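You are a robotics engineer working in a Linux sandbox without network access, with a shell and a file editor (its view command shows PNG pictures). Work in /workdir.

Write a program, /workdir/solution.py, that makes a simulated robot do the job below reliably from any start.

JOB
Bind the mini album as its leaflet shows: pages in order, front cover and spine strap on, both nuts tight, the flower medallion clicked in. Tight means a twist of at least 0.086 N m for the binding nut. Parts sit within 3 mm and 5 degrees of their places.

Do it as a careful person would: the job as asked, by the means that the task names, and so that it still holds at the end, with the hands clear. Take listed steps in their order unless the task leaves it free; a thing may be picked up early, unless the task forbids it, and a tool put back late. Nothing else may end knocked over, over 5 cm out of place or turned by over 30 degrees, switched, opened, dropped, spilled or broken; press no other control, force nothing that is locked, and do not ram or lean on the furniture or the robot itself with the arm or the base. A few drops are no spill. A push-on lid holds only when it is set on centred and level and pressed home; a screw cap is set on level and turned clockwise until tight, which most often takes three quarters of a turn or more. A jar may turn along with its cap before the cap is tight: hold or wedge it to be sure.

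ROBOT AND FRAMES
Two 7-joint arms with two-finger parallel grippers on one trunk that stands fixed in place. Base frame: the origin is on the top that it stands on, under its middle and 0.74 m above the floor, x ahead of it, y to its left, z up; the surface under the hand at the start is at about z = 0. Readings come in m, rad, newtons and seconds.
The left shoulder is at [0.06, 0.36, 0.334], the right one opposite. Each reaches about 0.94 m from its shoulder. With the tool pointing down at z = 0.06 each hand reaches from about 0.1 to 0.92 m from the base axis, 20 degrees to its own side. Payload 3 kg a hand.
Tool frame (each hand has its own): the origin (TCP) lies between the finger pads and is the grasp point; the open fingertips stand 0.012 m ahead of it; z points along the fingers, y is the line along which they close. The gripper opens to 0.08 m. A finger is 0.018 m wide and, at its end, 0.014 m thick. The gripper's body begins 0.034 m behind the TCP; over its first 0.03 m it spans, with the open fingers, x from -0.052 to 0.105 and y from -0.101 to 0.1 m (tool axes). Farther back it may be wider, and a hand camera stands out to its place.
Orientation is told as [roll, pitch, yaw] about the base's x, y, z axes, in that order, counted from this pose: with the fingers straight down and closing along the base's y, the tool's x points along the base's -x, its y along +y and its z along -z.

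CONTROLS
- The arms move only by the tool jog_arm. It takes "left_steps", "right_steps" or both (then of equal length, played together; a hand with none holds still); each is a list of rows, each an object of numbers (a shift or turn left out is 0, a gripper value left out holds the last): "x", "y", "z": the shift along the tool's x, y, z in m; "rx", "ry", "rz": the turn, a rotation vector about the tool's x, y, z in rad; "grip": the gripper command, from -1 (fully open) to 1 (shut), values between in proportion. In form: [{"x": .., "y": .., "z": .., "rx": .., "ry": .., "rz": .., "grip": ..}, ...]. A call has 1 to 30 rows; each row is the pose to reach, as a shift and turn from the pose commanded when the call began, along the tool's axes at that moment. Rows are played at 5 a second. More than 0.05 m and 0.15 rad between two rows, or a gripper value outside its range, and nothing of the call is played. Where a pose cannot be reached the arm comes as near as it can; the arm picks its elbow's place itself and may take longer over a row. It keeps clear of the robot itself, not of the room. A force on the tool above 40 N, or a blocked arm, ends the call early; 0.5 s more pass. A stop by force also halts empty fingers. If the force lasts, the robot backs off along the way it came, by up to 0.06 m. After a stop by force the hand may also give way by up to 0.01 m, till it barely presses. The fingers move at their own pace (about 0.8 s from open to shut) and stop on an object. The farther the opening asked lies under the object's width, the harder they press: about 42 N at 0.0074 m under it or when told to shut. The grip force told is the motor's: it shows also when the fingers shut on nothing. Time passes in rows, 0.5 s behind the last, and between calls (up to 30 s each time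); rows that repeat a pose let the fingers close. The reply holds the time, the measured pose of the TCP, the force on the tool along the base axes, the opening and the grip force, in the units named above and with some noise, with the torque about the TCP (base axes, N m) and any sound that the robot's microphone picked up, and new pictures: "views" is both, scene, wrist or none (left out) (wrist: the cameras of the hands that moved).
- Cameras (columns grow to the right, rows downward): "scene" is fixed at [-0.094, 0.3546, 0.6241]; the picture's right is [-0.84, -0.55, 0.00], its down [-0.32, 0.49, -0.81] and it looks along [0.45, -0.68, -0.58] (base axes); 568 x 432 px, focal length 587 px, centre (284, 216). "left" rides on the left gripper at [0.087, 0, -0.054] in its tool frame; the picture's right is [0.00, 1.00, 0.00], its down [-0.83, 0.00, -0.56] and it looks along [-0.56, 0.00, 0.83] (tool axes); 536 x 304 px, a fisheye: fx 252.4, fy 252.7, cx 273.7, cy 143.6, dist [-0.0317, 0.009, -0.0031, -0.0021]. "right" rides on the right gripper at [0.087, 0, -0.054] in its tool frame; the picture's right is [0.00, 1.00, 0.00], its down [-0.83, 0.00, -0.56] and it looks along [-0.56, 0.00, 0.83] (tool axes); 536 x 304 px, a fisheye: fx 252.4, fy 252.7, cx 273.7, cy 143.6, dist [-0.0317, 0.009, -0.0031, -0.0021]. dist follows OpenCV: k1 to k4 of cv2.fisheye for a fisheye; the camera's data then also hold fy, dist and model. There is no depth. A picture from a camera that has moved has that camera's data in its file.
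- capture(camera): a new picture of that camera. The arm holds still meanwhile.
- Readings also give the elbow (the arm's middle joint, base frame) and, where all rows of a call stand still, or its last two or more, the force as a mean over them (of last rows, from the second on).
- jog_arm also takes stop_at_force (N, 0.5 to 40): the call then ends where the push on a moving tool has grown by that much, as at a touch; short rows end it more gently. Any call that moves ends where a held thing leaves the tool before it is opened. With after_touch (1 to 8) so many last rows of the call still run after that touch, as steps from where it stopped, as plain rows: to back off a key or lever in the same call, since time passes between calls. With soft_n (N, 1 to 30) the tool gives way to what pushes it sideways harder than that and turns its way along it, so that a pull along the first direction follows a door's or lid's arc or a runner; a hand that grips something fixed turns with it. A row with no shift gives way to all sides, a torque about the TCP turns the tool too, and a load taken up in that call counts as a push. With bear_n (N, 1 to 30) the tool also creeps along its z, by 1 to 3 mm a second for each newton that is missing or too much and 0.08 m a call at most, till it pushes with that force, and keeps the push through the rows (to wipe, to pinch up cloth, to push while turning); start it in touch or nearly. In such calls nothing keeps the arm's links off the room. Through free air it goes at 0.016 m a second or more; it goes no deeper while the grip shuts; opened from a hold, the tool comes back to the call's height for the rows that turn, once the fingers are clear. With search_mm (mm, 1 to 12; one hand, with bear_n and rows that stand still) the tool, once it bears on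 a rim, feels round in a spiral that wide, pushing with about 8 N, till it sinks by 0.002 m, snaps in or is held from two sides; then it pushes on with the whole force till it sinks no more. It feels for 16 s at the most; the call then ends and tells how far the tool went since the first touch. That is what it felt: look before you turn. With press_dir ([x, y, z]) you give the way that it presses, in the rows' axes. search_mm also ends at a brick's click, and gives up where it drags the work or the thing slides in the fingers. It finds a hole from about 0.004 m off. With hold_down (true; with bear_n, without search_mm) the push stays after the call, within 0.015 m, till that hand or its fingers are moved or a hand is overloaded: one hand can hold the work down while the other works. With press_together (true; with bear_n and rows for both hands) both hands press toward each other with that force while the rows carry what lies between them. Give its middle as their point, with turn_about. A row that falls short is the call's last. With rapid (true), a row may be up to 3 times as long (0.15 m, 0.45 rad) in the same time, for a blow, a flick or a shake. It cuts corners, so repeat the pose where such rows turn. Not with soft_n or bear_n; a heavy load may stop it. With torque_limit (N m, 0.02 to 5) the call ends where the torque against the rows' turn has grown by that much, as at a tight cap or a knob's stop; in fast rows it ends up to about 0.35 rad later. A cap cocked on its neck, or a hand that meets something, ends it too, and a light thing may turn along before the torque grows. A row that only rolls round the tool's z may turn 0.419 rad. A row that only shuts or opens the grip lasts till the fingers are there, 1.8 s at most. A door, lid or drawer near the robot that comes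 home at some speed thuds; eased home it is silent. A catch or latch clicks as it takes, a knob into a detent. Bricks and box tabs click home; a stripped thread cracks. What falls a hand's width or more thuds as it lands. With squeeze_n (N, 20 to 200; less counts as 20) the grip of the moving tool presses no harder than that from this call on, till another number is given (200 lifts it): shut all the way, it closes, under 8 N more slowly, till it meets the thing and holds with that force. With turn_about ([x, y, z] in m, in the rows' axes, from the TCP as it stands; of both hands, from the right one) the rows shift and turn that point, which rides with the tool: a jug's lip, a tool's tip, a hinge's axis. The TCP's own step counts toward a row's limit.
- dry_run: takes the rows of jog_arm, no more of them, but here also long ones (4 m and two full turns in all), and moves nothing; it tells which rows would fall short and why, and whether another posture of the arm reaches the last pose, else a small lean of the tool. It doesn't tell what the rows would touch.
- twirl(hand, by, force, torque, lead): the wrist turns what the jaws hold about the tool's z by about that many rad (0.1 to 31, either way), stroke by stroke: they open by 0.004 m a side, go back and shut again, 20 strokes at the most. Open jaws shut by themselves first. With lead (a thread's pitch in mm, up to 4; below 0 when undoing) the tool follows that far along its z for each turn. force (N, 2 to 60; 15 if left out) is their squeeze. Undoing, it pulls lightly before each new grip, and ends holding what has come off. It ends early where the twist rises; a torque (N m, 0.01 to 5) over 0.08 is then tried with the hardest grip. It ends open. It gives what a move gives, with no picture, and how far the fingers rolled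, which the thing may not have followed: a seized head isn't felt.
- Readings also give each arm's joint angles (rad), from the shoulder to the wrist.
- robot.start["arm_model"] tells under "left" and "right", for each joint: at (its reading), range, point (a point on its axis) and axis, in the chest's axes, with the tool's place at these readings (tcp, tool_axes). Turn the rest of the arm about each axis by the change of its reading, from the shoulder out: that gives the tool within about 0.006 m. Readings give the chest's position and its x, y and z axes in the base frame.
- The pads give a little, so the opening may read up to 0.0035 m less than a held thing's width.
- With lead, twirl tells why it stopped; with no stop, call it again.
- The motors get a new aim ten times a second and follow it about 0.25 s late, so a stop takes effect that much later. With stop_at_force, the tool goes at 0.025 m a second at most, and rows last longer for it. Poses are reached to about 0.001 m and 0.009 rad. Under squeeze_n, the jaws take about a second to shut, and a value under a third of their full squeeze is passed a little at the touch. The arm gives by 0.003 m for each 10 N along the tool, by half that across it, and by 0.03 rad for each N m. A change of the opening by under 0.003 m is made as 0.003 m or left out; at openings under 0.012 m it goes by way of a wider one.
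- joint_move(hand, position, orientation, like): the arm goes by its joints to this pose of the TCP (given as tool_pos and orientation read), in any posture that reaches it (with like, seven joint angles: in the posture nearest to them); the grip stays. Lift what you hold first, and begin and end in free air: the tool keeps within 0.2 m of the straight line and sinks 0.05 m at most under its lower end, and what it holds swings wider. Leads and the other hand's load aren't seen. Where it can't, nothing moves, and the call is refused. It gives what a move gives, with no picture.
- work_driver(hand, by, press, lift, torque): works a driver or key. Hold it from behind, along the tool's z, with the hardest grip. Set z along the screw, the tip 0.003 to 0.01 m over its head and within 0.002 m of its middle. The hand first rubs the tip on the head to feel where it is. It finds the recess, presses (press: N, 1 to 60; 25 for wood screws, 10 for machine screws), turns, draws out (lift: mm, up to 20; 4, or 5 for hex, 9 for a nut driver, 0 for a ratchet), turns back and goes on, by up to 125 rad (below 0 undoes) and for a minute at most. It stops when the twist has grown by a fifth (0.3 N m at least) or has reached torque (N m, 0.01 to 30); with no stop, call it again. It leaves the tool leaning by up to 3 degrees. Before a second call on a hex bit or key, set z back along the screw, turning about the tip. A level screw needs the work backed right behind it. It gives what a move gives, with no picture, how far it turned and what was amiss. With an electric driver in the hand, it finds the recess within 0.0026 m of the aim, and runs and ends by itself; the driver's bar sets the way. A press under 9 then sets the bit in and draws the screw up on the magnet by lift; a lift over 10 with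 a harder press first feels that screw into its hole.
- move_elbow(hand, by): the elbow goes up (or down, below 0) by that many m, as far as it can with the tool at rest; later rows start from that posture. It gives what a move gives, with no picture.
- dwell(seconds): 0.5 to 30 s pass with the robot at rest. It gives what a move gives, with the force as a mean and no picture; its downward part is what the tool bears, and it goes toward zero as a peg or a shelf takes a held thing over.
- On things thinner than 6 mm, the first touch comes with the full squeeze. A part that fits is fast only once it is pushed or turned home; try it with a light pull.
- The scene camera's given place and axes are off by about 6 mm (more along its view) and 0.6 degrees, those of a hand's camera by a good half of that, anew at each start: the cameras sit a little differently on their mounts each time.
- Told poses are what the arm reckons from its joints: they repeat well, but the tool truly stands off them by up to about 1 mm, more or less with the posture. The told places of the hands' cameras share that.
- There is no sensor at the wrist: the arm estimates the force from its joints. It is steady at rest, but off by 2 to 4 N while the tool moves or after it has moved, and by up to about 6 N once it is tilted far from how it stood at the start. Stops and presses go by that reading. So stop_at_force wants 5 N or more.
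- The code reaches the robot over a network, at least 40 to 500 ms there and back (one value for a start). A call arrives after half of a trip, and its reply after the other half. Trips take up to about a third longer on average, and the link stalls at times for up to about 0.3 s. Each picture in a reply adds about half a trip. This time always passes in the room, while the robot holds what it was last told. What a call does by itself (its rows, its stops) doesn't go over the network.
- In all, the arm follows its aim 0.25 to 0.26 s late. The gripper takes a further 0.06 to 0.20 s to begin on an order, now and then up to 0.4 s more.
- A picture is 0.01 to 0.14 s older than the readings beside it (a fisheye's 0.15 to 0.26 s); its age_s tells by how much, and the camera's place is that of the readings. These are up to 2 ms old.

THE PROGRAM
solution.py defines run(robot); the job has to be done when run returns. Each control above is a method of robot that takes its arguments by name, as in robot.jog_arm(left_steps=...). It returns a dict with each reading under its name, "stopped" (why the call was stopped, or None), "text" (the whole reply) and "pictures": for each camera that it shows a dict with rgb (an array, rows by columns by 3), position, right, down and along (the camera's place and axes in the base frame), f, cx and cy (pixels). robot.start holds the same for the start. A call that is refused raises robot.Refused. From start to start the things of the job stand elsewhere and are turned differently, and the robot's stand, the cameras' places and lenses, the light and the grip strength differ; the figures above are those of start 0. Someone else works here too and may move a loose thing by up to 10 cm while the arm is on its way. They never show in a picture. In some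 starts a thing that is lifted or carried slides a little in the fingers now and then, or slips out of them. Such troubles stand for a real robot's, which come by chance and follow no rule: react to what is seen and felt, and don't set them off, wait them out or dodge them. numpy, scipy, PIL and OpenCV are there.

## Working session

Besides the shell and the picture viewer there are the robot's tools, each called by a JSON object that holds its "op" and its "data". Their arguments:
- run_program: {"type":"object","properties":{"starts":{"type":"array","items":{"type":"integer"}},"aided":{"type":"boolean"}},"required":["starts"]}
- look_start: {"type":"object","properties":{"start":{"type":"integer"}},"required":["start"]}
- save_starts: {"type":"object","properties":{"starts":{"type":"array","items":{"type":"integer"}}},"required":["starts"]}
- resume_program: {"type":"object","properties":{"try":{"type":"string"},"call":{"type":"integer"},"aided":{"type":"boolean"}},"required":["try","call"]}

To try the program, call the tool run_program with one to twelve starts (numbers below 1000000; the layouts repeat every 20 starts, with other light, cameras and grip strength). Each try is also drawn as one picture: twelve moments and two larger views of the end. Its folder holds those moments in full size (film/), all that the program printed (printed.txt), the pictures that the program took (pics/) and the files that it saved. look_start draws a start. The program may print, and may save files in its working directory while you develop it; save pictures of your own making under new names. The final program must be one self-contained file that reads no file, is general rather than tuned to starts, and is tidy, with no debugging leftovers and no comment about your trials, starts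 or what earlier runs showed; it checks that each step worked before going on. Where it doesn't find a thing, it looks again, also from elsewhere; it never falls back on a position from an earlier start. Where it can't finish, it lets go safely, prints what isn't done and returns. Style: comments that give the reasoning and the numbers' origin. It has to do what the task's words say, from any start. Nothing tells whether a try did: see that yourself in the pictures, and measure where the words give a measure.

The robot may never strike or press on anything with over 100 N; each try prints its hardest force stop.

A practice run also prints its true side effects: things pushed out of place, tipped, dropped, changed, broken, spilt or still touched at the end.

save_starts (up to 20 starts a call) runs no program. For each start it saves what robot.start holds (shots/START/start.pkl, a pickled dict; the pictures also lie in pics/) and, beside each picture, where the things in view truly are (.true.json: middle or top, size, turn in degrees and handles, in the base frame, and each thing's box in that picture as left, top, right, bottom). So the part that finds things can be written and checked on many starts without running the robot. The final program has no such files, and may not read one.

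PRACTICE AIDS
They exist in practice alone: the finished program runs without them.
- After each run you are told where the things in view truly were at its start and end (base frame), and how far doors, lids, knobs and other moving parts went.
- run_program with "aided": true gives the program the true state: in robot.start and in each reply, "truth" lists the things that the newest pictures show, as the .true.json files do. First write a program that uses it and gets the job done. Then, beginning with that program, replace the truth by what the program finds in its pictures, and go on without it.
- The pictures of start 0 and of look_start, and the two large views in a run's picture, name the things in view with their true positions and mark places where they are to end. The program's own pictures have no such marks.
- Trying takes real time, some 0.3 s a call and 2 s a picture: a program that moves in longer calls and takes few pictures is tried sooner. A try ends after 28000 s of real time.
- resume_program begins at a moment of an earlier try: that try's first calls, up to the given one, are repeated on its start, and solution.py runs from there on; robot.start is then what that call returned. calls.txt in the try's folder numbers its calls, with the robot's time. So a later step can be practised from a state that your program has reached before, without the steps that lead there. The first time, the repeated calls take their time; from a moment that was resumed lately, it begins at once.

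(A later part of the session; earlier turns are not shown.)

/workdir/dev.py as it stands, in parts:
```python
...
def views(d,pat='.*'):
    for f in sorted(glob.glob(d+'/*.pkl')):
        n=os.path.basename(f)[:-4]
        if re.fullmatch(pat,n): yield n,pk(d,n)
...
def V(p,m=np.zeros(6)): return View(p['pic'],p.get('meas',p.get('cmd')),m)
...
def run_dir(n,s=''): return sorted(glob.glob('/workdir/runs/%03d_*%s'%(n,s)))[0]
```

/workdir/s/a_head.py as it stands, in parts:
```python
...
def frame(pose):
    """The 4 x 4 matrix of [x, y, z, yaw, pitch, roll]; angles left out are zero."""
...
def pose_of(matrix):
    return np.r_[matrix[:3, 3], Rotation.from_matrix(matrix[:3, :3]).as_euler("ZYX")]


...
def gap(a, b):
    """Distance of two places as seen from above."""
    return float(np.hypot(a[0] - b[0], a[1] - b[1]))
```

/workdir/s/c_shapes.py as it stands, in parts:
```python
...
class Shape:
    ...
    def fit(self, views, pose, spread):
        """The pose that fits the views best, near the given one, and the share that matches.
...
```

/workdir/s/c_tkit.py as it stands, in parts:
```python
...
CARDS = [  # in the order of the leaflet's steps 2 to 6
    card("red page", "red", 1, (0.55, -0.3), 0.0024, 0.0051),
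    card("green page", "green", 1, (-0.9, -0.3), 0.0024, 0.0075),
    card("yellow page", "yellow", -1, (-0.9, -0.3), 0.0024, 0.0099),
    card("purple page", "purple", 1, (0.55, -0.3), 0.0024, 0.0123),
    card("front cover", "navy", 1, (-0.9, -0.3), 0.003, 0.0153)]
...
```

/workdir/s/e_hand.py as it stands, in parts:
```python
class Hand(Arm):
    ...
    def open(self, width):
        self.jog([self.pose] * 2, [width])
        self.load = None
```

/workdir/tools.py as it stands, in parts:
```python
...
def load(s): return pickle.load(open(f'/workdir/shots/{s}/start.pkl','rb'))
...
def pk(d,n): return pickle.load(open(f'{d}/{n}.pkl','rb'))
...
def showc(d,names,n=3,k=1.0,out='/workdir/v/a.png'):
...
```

View /workdir/start0/pics/000_scene.png

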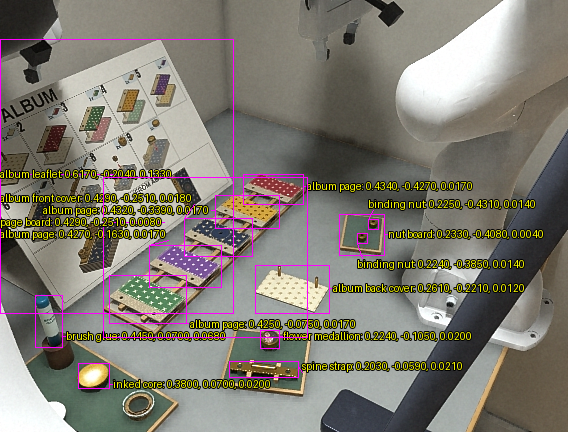

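```bash
cd /workdir && cat > t14.py <<'E'
from dev import *
d=run_dir(26)
part=CARDS[2]
ims=[]
for n in ['v025','v026','v027','v028']:
    p=pk(d,n); v=V(p,p['mount'])
    print(n,[(t['centre'],t['yaw'],t['tilt'],t['foot_top_z']) for t in p['truth'] if t['name']=='album page' and t['centre'][2]>0.012 and gap(t['centre'],p['meas'])<.02],p['meas'])
    for p0 in (-.15,-.1,-.05,0,.05,.1,.15):
        pose,share=part.shape.fit([v],v.hand@frame([.004,0,-.0066,0,p0,0]),[0.005, 0.005, 0.004, 0.1, 0.05, 0.02])
        print('  ',p0,pose_of(np.linalg.inv(v.hand)@pose)*1000,round(share,2))
showc(d,['v025','v026','v027','v028'],2,1.6)
E
python t14.py
```

```text
v025 [([0.409, -0.245, 0.017], -90.0, 0, [0.016, 0.019])] [ 0.4  -0.25  0.03  0.    0.01  0.  ]
   -0.15 [ 4.49  0.43 -6.58 -5.92 -9.27 -0.51] 0.98
   -0.1 [ 4.48  0.43 -6.58 -5.94 -9.15 -0.6 ] 0.98
   -0.05 [ 4.47  0.43 -6.57 -5.97 -9.03 -0.61] 0.98
   0 [ 4.47  0.43 -6.57 -5.97 -8.95 -0.62] 0.98
   0.05 [ 4.46  0.44 -6.56 -5.93 -8.86 -0.58] 0.98
   0.1 [ 4.45  0.44 -6.56 -5.95 -8.75 -0.63] 0.98
   0.15 [ 4.45  0.44 -6.56 -5.96 -8.72 -0.56] 0.98
v026 [([0.281, -0.078, 0.054], -88.0, 2, [0.052, 0.057])] [ 0.28 -0.08  0.07  0.03 -0.   -0.  ]
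   -0.15 [   4.74    0.8    -7.19   11.82 -115.7     1.65] 0.25
   -0.1 [   4.63    0.8    -7.08   11.47 -114.72    3.71] 0.25
   -0.05 [  4.19   0.58 -10.06  -2.04  31.92   0.57] 1.0
   0 [  4.17   0.59 -10.04  -1.82  32.14   0.56] 0.98
   0.05 [  4.17   0.58 -10.04  -2.21  32.27   0.49] 1.0
   0.1 [  4.13   0.59 -10.01  -2.38  32.7    0.36] 0.98
   0.15 [ 4.06  0.6  -9.95 -2.75 33.56  0.36] 0.98
v027 [([0.259, -0.169, 0.025], -89.0, 5, [0.02, 0.03])] [ 0.26 -0.17  0.04  0.03  0.05  0.  ]
   -0.15 [   4.72    0.51   -6.03    1.95 -147.84  -18.05] 0.38
   -0.1 [   4.9     0.52   -7.29    3.1  -101.05    9.84] 0.32
   -0.05 [  4.38   0.45 -10.02  -2.56  29.37  -0.19] 1.0
   0 [  4.37   0.45 -10.01  -2.59  29.46  -0.23] 1.0
   0.05 [  4.36   0.45 -10.    -2.64  29.65  -0.24] 1.0
   0.1 [ 4.34  0.45 -9.99 -2.69 29.85 -0.27] 1.0
   0.15 [ 4.34  0.45 -9.99 -2.69 29.93 -0.3 ] 1.0
v028 [([0.259, -0.17, 0.015], -89.0, 6, [0.008, 0.022])] [ 0.26 -0.17  0.02  0.02  0.04  0.01]
   -0.15 [   3.99    0.47   -8.32   -0.4  -154.29   16.01] 0.95
   -0.1 [   3.98    0.47   -8.32   -0.38 -154.14   15.98] 0.95
   -0.05 [   3.98    0.47   -8.31   -0.39 -154.03   15.86] 0.95
   0 [   3.97    0.47   -8.3    -0.38 -153.83   16.03] 0.95
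   0.05 [   3.96    0.47   -8.3    -0.38 -153.64   16.04] 0.95
   0.1 [  0.18   0.41  -2.03  49.4  185.02  39.28] 0.3
   0.15 [ -2.84   0.26   0.28  65.18 205.32  48.9 ] 0.32
```

View /workdir/v/a.png

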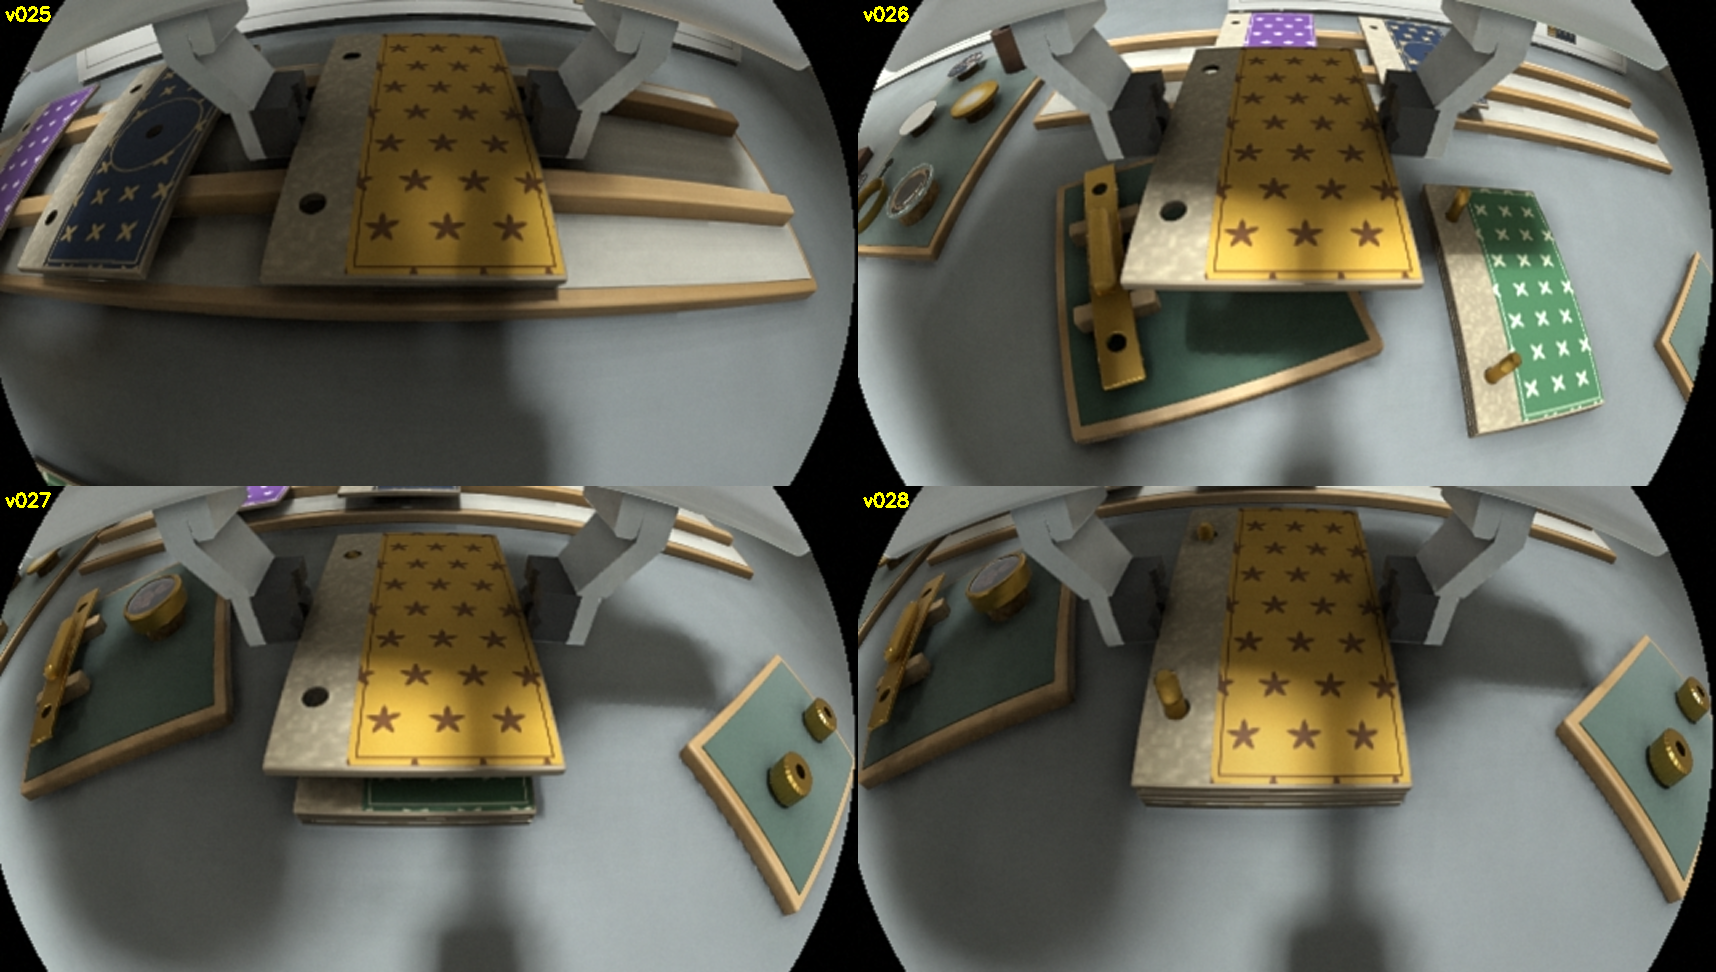

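```bash
cd /workdir && ls -la src runs/013_* runs/012_* | head -80; ls runs | cut -c1-3 | uniq -c | tr '\n' ' '
```

```text
runs/012_start18:
total 1336
drwxr-xr-x  3 agent agent    4096 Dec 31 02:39 .
drwxr-xr-x 44 agent agent    4096 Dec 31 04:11 ..
-rw-r--r--  1 agent agent    3881 Jan  1  1970 calls.txt
drwxr-xr-x  2 agent agent    4096 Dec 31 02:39 film
-rw-r--r--  1 agent agent 1343055 Jan  1  1970 film.png
-rw-r--r--  1 agent agent    1452 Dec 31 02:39 printed.txt
-rw-r--r--  1 agent agent    3706 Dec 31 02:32 solution.py

runs/013_start18:
total 4580
drwxr-xr-x  4 agent agent    4096 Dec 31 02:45 .
drwxr-xr-x 44 agent agent    4096 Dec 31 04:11 ..
-rw-r--r--  1 agent agent    4641 Jan  1  1970 calls.txt
drwxr-xr-x  2 agent agent    4096 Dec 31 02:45 film
-rw-r--r--  1 agent agent 1189899 Jan  1  1970 film.png
-rw-r--r--  1 agent agent  491583 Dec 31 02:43 l1.pkl
-rw-r--r--  1 agent agent  491583 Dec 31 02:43 l2.pkl
-rw-r--r--  1 agent agent  491324 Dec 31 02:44 l3.pkl
-rw-r--r--  1 agent agent  491581 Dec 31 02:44 m0.pkl
-rw-r--r--  1 agent agent  491581 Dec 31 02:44 m1.pkl
-rw-r--r--  1 agent agent  491583 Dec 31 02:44 m2.pkl
-rw-r--r--  1 agent agent  491583 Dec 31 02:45 m3.pkl
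drwxr-xr-x  2 agent agent    4096 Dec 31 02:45 pics
-rw-r--r--  1 agent agent    3659 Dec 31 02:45 printed.txt
-rw-r--r--  1 agent agent    3694 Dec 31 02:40 solution.py

src:
total 88
drwxr-xr-x  2 agent agent 4096 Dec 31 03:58 .
drwxr-xr-x 10 agent agent 4096 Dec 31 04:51 ..
-rw-r--r--  1 agent agent 8358 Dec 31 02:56 G.py
-rw-r--r--  1 agent agent 5643 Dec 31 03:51 c_z_old.py
-rw-r--r--  1 agent agent 1999 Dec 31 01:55 cam0.py
-rw-r--r--  1 agent agent 1889 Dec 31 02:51 d1.py
-rw-r--r--  1 agent agent 1213 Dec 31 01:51 e1.py
-rw-r--r--  1 agent agent 1609 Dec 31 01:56 e2.py
-rw-r--r--  1 agent agent 1909 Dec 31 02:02 e3.py
-rw-r--r--  1 agent agent 1000 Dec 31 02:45 e4.py
-rw-r--r--  1 agent agent 1026 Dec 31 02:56 ik0.py
-rw-r--r--  1 agent agent 1814 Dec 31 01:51 lib0.py
-rw-r--r--  1 agent agent 2376 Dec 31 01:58 lib1.py
-rw-r--r--  1 agent agent 2409 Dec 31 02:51 motion0.py
-rw-r--r--  1 agent agent 1501 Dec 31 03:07 r1.py
-rw-r--r--  1 agent agent 1400 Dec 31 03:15 r2.py
-rw-r--r--  1 agent agent 2374 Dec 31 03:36 z_d2.py
-rw-r--r--  1 agent agent 1441 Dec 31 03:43 z_d3.py
-rw-r--r--  1 agent agent 1952 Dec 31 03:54 z_d4.py
      1 002       1 003       1 005       1 006       1 007       1 008       1 009       1 010       1 011       1 012       1 013       1 014       4 015       1 016       1 017       1 018       8 019       1 020       9 021       1 022       1 023       1 024       1 025       1 026 
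```

```bash
cd /workdir && cat runs/012_start18/solution.py | tail -40; cat runs/012_start18/printed.txt; echo; cat runs/013_start18/solution.py | tail -32; cat runs/013_start18/printed.txt; tail -25 runs/014*/solution.py; cat runs/014*/printed.txt
```

```text
        rows=[]
        for i in list(range(1,n+1))+[n]*hold:
            a=i/n; r=dict(zip(['x','y','z','rx','ry','rz'],map(float,np.r_[d*a,rv*a])))
            if grip is not None: r['grip']=grip
            rows.append(r)
        return rows
    def go(s,p,R=None,step=0.03,turn=0.12,grip=None,hold=1,say=True,**kw):
        R=s.cR if R is None else R
        rep=s.jog(s.rows(p,R,step,turn,grip,hold),**kw)
        s.cp=np.array(p,float); s.cR=R
        if say or rep['stopped']: print(s.side[0],np.round(p,4),'e',np.round((s.p-s.cp)*1000,1),np.round(Rot.from_matrix(s.R@R.T).as_rotvec()*1000),'F',s.F,rep['stopped'],rep['time'])
        if rep['stopped']: s.sync()
        return rep
    def grip(s,w,n=4,**kw):
        rep=s.jog([{'grip':gripval(w)}]*n,**kw); print(' grip',w,rep[s.side+'_opening'],rep[s.side+'_finger_force'],rep['stopped']); return rep
    def cap(s,name,cam=None):
        cam=cam or s.side
        rep=s.r.capture(camera=cam); s.upd(rep)
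        pickle.dump({k:v for k,v in rep.items()},open(name+'.pkl','wb'))
        return rep['pictures'][cam]
def run(robot):
    st=dict(robot.start); R=Arm(robot,'right',st); L=Arm(robot,'left',st)
    def tr(): return [t['yaw'] for t in st['truth'] if t['name'] in('binding nut','album back cover') and t['centre'][1]>-0.2]
    xy=np.array([0.2608,-0.0898]); z=0.0325; by=np.radians(-9); L.cp=np.r_[xy,z]; L.cR=down(by+0.5)
    def trial(lim,ang,press,free=False):
        by=np.radians(tr()[0]+90)
        d=np.array([*xy,z])-L.p; L.go(L.cp+d,down(by+0.45),say=False)
        if not free:
            L.jog([{'grip':1}],squeeze_n=200); L.go(L.cp-[0,0,press],step=0.003,say=False)
        y0=st['left_orientation'][2]; m0=st['left_moment'][2]; F0=L.F[2]; t0=tr()
        n=int(ang/0.05)
        rep=L.jog([{'rz':0.05*(j+1)} for j in range(n)],torque_limit=lim)
        print(lim,'free' if free else press,'turned',round(y0-st['left_orientation'][2],3),'Mz',m0,st['left_moment'][2],'Fz',F0,L.F[2],t0,tr(),(rep['stopped'] or '')[:150],[k for k in rep if 'sound' in k or 'heard' in k])
        if rep['stopped']: L.sync()
        else: L.cR=L.cR@Rot.from_rotvec([0,0,0.05*n]).as_matrix()
        if not free:
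            L.go(np.r_[L.cp[:2],z],say=False); L.jog([{'grip':gripval(0.024)}])
    for lim in [0.03,0.06,0.1]: trial(lim,0.6,0,True)
    trial(0.06,0.3,0.006)
    for lim in [0.06,0.1,0.14,0.18,0.24,0.3,0.4]: trial(lim,0.6,0.007)
0.03 free turned 0.031 Mz -0.14 -0.11 Fz 3.1 2.6 [-101.0, 98.0] [-101.0, 98.0] stopped in row 2 (left hand): the torque grew by the amount asked; the commanded pose is now the measured one []
0.06 free turned 0.545 Mz 0.12 -0.11 Fz 2.0 0.7 [-101.0, 98.0] [-101.0, 98.0]  []
0.1 free turned 0.55 Mz 0.04 -0.01 Fz 0.9 1.4 [-101.0, 98.0] [-101.0, 98.0]  []
0.06 0.006 turned 0.002 Mz -0.08 0.03 Fz 15.9 0.8 [-101.0, 98.0] [-98.0, 97.0] stopped in row 2 (left hand): the torque grew by the amount asked; the commanded pose is now the measured one []
0.06 0.007 turned 0.104 Mz -0.05 0.06 Fz 20.4 3.4 [-98.0, 97.0] [-97.0, 91.0] stopped in row 3 (left hand): the torque grew by the amount asked; the commanded pose is now the measured one []
0.1 0.007 turned 0.08 Mz -0.1 0.05 Fz 21.4 1.4 [-97.0, 91.0] [-97.0, 90.0] stopped in row 3 (left hand): the torque grew by the amount asked; the commanded pose is now the measured one []
0.14 0.007 turned 0.52 Mz 0.07 -0.08 Fz 19.8 2.3 [-96.0, 90.0] [-96.0, 72.0] stopped in row 11 (left hand): the torque grew by the amount asked; the commanded pose is now the measured one []
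0.18 0.007 turned 0.544 Mz -0.01 0.03 Fz 17.8 12.6 [-96.0, 72.0] [-101.0, 67.0]  []
0.24 0.007 turned 0.544 Mz 0.02 0.08 Fz 20.0 11.4 [-101.0, 67.0] [-106.0, 61.0]  []
0.3 0.007 turned 0.539 Mz 0.08 0.22 Fz 20.4 11.9 [-106.0, 60.0] [-110.0, 56.0]  []
0.4 0.007 turned 0.544 Mz -0.07 -0.05 Fz 20.6 11.9 [-112.0, 54.0] [-115.0, 50.0]  []

    def go(s,p,R=None,step=0.03,turn=0.12,grip=None,hold=1,say=True,**kw):
        R=s.cR if R is None else R
        rep=s.jog(s.rows(p,R,step,turn,grip,hold),**kw)
        s.cp=np.array(p,float); s.cR=R
        if say or rep['stopped']: print(s.side[0],np.round(p,4),'e',np.round((s.p-s.cp)*1000,1),np.round(Rot.from_matrix(s.R@R.T).as_rotvec()*1000),'F',s.F,rep['stopped'],rep['time'])
        if rep['stopped']: s.sync()
        return rep
    def grip(s,w,n=4,**kw):
        rep=s.jog([{'grip':gripval(w)}]*n,**kw); print(' grip',w,rep[s.side+'_opening'],rep[s.side+'_finger_force'],rep['stopped']); return rep
    def cap(s,name,cam=None):
        cam=cam or s.side
        rep=s.r.capture(camera=cam); s.upd(rep)
        pickle.dump({k:v for k,v in rep.items()},open(name+'.pkl','wb'))
        return rep['pictures'][cam]
def run(robot):
    st=dict(robot.start); R=Arm(robot,'right',st); L=Arm(robot,'left',st)
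    def tr(): return [(t['centre'],t['yaw'],t['tilt'],t['foot_top_z']) for t in st['truth'] if t['name'] in('flower medallion','album back cover')]
    L.go(L.p+[0,0,0.06],down(-0.3),grip=-1)
    L.go([0.44,-0.14,0.10],down(0,-0.45)); L.cap('l1')
    L.go([0.45,-0.04,0.12],down(0,-0.45)); 
    L.go([0.475,-0.135,0.075],down(0,-0.45)); L.cap('l2')
    L.go([0.43,-0.135,0.12],down(0,-0.45));
    L.go([0.50,-0.135,0.165],down(0,-0.45)); L.cap('l3')
    L.go([0.40,-0.1,0.15],down(0))
    m=np.array([0.197,0.025]); y=np.radians(17-90)
    L.go(np.r_[m,0.08],down(y),grip=gripval(0.04)); L.go(np.r_[m,0.045]); L.cap('m0')
    L.go(np.r_[m,0.0335],step=0.005); L.grip(0,1,squeeze_n=30); L.go(np.r_[m,0.07],step=0.01); L.cap('m1'); print(tr())
    by=np.radians(-26); h=np.array([0.223,-0.0945])-0.008*np.array([-np.sin(by),np.cos(by)])
    L.go(np.r_[h,0.07],down(by-np.pi/2)); L.go(np.r_[h,0.042]); L.cap('m2')
    for z in np.arange(0.036,0.0235,-0.001):
        rep=L.go(np.r_[h,z]); print('  ',tr()[-1],[l for l in rep['text'].split('\n') if not l.startswith(('left','right','chest','time','stops'))])
    L.go(np.r_[h,0.030]); L.go(np.r_[h,0.032]); print(tr()); L.grip(0.04,1); L.go(np.r_[h,0.05]); L.cap('m3'); print(tr())
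l [ 0.2607 -0.0899  0.0925] e [ 0.5 -0.5  0.2] [ 4. -5. -6.] F [0.  0.5 1.1] None 389.9
l [ 0.44 -0.14  0.1 ] e [ 0.2 -0.7  0.4] [ 0. -5.  0.] F [0.7 1.1 2.1] None 392.3
l [ 0.45 -0.04  0.12] e [ 0.1 -1.4  0.4] [ 1. -0. -3.] F [ 1.6 -0.4  2. ] None 394.5
l [ 0.475 -0.135  0.075] e [-0.8 -1.   0.2] [ 1. -0. -3.] F [0.2 1.7 1.9] None 396.4
l [ 0.43  -0.135  0.12 ] e [ 0.  -1.1  0.3] [ 1. -0. -3.] F [0.  0.9 2.4] None 398.4
l [ 0.5   -0.135  0.165] e [ 0.  -1.2  0.9] [ 1. -0. -3.] F [1.7 2.3 0.7] None 400.2
l [ 0.4  -0.1   0.15] e [-0.3 -1.3  0.4] [ 2. -3. -7.] F [0.1 0.2 0.5] None 402.4
l [0.197 0.025 0.08 ] e [ 0.2 -0.2  0.6] [-3. -4. -4.] F [-0.2  1.1  1.5] None 405.6
l [0.197 0.025 0.045] e [ 0.5 -0.5  0.3] [-1. -3. -2.] F [-1.4 -0.3  1.7] None 407.1
l [0.197  0.025  0.0335] e [ 0.5 -0.4  0.1] [-1. -2. -2.] F [-1.   0.3  1. ] None 409.2
 grip 0 0.0244 27.8 None
l [0.197 0.025 0.07 ] e [ 0.6 -0.2  0.5] [-1. -2.  0.] F [-1.3  0.3  1.6] None 412.6
[([0.223, -0.095, 0.012], -116.0, 0, [0.0, 0.024]), ([0.198, 0.025, 0.057], -73.0, 0, [0.05, 0.063])]
l [ 0.2195 -0.1017  0.07  ] e [0.2 0.2 0. ] [ 1. -4. -3.] F [0.1 0.  1.6] None 415.5
l [ 0.2195 -0.1017  0.042 ] e [ 0.3 -0.4  0. ] [ 2. -4. -1.] F [-0.7  0.2  1.9] None 416.7
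l [ 0.2195 -0.1017  0.036 ] e [ 0.3 -0.6  0.2] [ 2. -4. -1.] F [0.1 0.  1.5] None 418.4
   ([0.22, -0.102, 0.022], -116.0, 0, [0.016, 0.029]) []
l [ 0.2195 -0.1017  0.035 ] e [ 0.4 -0.3  0. ] [ 2. -4. -1.] F [-0.1  0.2  1.3] None 419.6
   ([0.22, -0.102, 0.021], -116.0, 0, [0.015, 0.028]) []
l [ 0.2195 -0.1017  0.034 ] e [ 0.4 -0.4  0.7] [ 2. -4. -1.] F [ 0.  -0.1  2.8] None 420.8
   ([0.221, -0.102, 0.021], -116.0, 0, [0.014, 0.028]) []
l [ 0.2195 -0.1017  0.033 ] e [ 0.5 -0.6  1.6] [ 0. -4. -1.] F [0.  0.8 7.1] None 422.0
   ([0.221, -0.102, 0.021], -116.0, 0, [0.014, 0.028]) []
l [ 0.2195 -0.1017  0.032 ] e [ 0.3 -0.8  2.6] [-0. -5. -1.] F [1.  0.3 9.3] None 423.2
   ([0.22, -0.102, 0.021], -116.0, 0, [0.014, 0.028]) []
l [ 0.2195 -0.1017  0.031 ] e [ 0.2 -0.7  3.6] [-0. -5. -1.] F [0.7 0.4 9.3] None 424.4
   ([0.22, -0.102, 0.021], -116.0, 0, [0.014, 0.028]) []
l [ 0.2195 -0.1017  0.03  ] e [ 0.7 -0.9  4.7] [-0. -5. -1.] F [ 0.8  2.4 14.9] None 425.6
   ([0.22, -0.102, 0.021], -116.0, 0, [0.014, 0.028]) []
l [ 0.2195 -0.1017  0.029 ] e [ 0.7 -0.9  5.7] [-0. -5. -1.] F [ 0.7  2.3 14.8] None 426.8
   ([0.22, -0.102, 0.021], -116.0, 0, [0.014, 0.028]) []
l [ 0.2195 -0.1017  0.028 ] e [ 0.4 -1.1  5.5] [-0. -5. -1.] F [ 0.3  2.2 15.7] None 428.0
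   ([0.221, -0.102, 0.021], -115.0, 0, [0.014, 0.028]) []
l [ 0.2195 -0.1017  0.027 ] e [ 0.3 -1.3  5.3] [-0. -5. -1.] F [ 0.   1.5 14.8] None 429.2
   ([0.221, -0.102, 0.021], -115.0, 0, [0.014, 0.028]) []
l [ 0.2195 -0.1017  0.026 ] e [ 0.8 -0.9  5. ] [-0. -5. -1.] F [-1.2  0.3 15. ] None 430.4
   ([0.221, -0.102, 0.021], -115.0, 0, [0.014, 0.028]) []
l [ 0.2195 -0.1017  0.025 ] e [ 0.7 -1.   5.9] [-0. -5. -1.] F [-0.8  2.4 17.9] None 431.6
   ([0.221, -0.102, 0.021], -115.0, 0, [0.014, 0.028]) []
l [ 0.2195 -0.1017  0.024 ] e [ 0.8 -1.   6.8] [-1. -7. -1.] F [-1.9  1.7 20.4] None 432.9
   ([0.221, -0.102, 0.021], -115.0, 0, [0.014, 0.028]) []
l [ 0.2195 -0.1017  0.03  ] e [ 0.1 -0.5  1.4] [ 2. -4. -0.] F [0.2 0.3 5. ] None 434.1
l [ 0.2195 -0.1017  0.032 ] e [ 0.2 -0.2  0. ] [ 2. -4. -1.] F [-0.3  0.1  1. ] None 435.3
[([0.224, -0.095, 0.012], -115.0, 0, [0.0, 0.024]), ([0.22, -0.101, 0.022], -115.0, 0, [0.015, 0.028])]
 grip 0.04 0.0401 0.1 None
l [ 0.2195 -0.1017  0.05  ] e [ 0.4 -0.4  0.2] [ 2. -4. -1.] F [0.4 0.8 1.7] None 437.7
[([0.224, -0.095, 0.012], -115.0, 0, [0.0, 0.024]), ([0.22, -0.101, 0.021], -115.0, 0, [0.014, 0.028])]
        R=s.cR if R is None else R
        rep=s.jog(s.rows(p,R,step,turn,grip,hold),**kw)
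        s.cp=np.array(p,float); s.cR=R
        if say or rep['stopped']: print(s.side[0],np.round(p,4),'e',np.round((s.p-s.cp)*1000,1),np.round(Rot.from_matrix(s.R@R.T).as_rotvec()*1000),'F',s.F,rep['stopped'],rep['time'])
        if rep['stopped']: s.sync()
        return rep
    def grip(s,w,n=4,**kw):
        rep=s.jog([{'grip':gripval(w)}]*n,**kw); print(' grip',w,rep[s.side+'_opening'],rep[s.side+'_finger_force'],rep['stopped']); return rep
    def cap(s,name,cam=None):
        cam=cam or s.side
        rep=s.r.capture(camera=cam); s.upd(rep)
        pickle.dump({k:v for k,v in rep.items()},open(name+'.pkl','wb'))
        return rep['pictures'][cam]
def run(robot):
    st=dict(robot.start); R=Arm(robot,'right',st); L=Arm(robot,'left',st)
    def tr(): return [(t['centre'],t['tilt'],t['foot_top_z']) for t in st['truth'] if t['name'] in('flower medallion',)]
    h=np.array([0.2200,-0.1013]); by=np.radians(-26); L.cp=np.array([0.2195,-0.1017,0.05]); L.cR=down(by-np.pi/2)
    L.go(np.r_[h,0.046],grip=gripval(0.004),hold=4,say=False); L.cap('p0')
    for z in np.arange(0.041,0.026,-0.0015):
        rep=L.go(np.r_[h,z],say=False); print(round(z,4),L.p[2],L.F[2],tr(),[l for l in rep['text'].split('\n') if not l.startswith(('left','right','chest','time','stops'))])
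        if L.F[2]>31: break
    L.go(np.r_[h,0.05],grip=gripval(0.04)); L.cap('p1')
    L.go(np.r_[h,0.03],step=0.005); L.grip(0,1,squeeze_n=20)
    for z in [0.031,0.032,0.033]: L.go(np.r_[h,z]); print([(t['centre'],t['tilt']) for t in st['truth'] if t['name'] in('flower medallion','album back cover')])
    L.go(np.r_[h,0.03]); L.grip(0.04,1); L.go(np.r_[h,0.05]); L.cap('p2')
0.041 0.0409 2.3 [([0.22, -0.101, 0.021], 0, [0.014, 0.028])] []
0.0395 0.04 2.4 [([0.22, -0.101, 0.021], 0, [0.014, 0.028])] []
0.038 0.0397 6.7 [([0.22, -0.102, 0.021], 0, [0.014, 0.028])] []
0.0365 0.0394 9.9 [([0.221, -0.102, 0.021], 0, [0.014, 0.028])] []
0.035 0.0393 12.4 [([0.22, -0.102, 0.021], 0, [0.014, 0.028])] []
0.0335 0.0391 18.3 [([0.221, -0.102, 0.021], 1, [0.014, 0.028])] []
0.032 0.0389 20.6 [([0.221, -0.102, 0.021], 2, [0.014, 0.028])] []
0.0305 0.0382 21.9 [([0.221, -0.102, 0.02], 0, [0.013, 0.027])] ['heard: snap']
0.029 0.0381 27.7 [([0.221, -0.102, 0.02], 0, [0.013, 0.027])] []
0.0275 0.0381 29.7 [([0.221, -0.102, 0.02], 0, [0.013, 0.027])] []
0.026 0.0381 35.5 [([0.221, -0.102, 0.02], 0, [0.013, 0.027])] []
l [ 0.22   -0.1013  0.05  ] e [ 0.6 -0.3 -0.3] [ 4. -2. -3.] F [-0.1  0.9  1.7] None 455.0
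l [ 0.22   -0.1013  0.03  ] e [ 0.3 -0.3 -0.1] [ 5. -0. -3.] F [-0.9  0.3  1.9] None 457.4
 grip 0 0.0246 17.7 None
l [ 0.22   -0.1013  0.031 ] e [ 0.  -0.2 -0.3] [ 4.  0. -3.] F [-0.7  0.6  0.6] None 460.4
[([0.223, -0.094, 0.013], 0), ([0.22, -0.102, 0.02], 0)]
l [ 0.22   -0.1013  0.032 ] e [ 0.1 -0.3 -0.7] [ 4.  0. -3.] F [-1.   0.7  0.8] None 461.6
[([0.223, -0.094, 0.013], 0), ([0.22, -0.102, 0.021], 0)]
l [ 0.22   -0.1013  0.033 ] e [-0.1 -0.2 -0.5] [ 3. -1. -3.] F [-0.8  1.2  1. ] None 462.8
[([0.223, -0.094, 0.014], 0), ([0.22, -0.102, 0.022], 0)]
l [ 0.22   -0.1013  0.03  ] e [ 0.4 -0.2  0.2] [ 3. -1. -3.] F [-0.3  1.4  3.8] None 464.0
 grip 0.04 0.0405 0.2 None
l [ 0.22   -0.1013  0.05  ] e [0.  0.  0.1] [ 3. -1. -3.] F [-0.3  0.8  0.5] None 466.6
```

```bash
cd /workdir
python - <<'E'
from dev import *
for d in sorted(glob.glob('runs/021_*')): print(d, [n for n,_ in views(d)])
d=run_dir(21,'36')
print(json.load(open(d+'/T.json'))['flower medallion'])
names=[n for n,_ in views(d)]
showc(d,[n for n in names if n[0] in 'mM' or 'med' in n][:6],3,1.1)
E
```

```text
runs/021_start20 ['b0', 'b1', 'b2', 'm0', 'm1', 'n0', 'n1', 'p0', 'p1', 'p2', 'p4', 's0', 's1', 's2', 's3', 's4', 's5', 't0']
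runs/021_start25 ['b0', 'b1', 'b2', 'm0', 'm1', 'n0', 'n1', 'p0', 'p1', 'p2', 'p4', 's0', 's1', 's2', 's3', 's4', 's5', 't0']
runs/021_start27 ['b0', 'b1', 'b2', 'm0', 'm1', 'n0', 'n1', 'p0', 'p1', 'p2', 'p4', 's0', 's1', 's2', 's3', 's4', 's5', 't0']
runs/021_start28 ['b0', 'b1', 'b2', 'n0', 'n1', 's0', 's1', 's2', 's3', 's4', 's5']
runs/021_start29 ['b0', 'b1', 'b2', 'm0', 'm1', 'n0', 'n1', 'p0', 'p1', 'p2', 'p4', 's0', 's1', 's2', 's3', 's4', 's5', 't0']
runs/021_start30 ['b0', 'b1', 'b2', 'm0', 'm1', 'n0', 'n1', 'p0', 'p1', 'p2', 'p4', 's0', 's1', 's2', 's3', 's4', 's5', 't0']
runs/021_start31 ['b0', 'b1', 'b2', 'm0', 'm1', 'n0', 'n1', 'p0', 'p1', 'p2', 'p4', 's0', 's1', 's2', 's3', 's4', 's5', 't0']
runs/021_start34 ['m0', 'm1', 'n0', 'n1', 'p0', 'p1', 'p2', 'p4', 's0', 's1', 's2', 's3', 's4', 's5', 't0']
runs/021_start36 ['b0', 'b1', 'b2', 'm0', 'm1', 'n0', 'n1', 'p0', 'p1', 'p2', 'p4', 's0', 's1', 's2', 's3', 's4', 's5', 't0']
[{'name': 'flower medallion', 'centre': [0.243, -0.015, 0.017], 'size': [0.026, 0.026, 0.013], 'yaw': -27.0, 'tilt': 27, 'foot_top_z': [0.005, 0.03]}]
```

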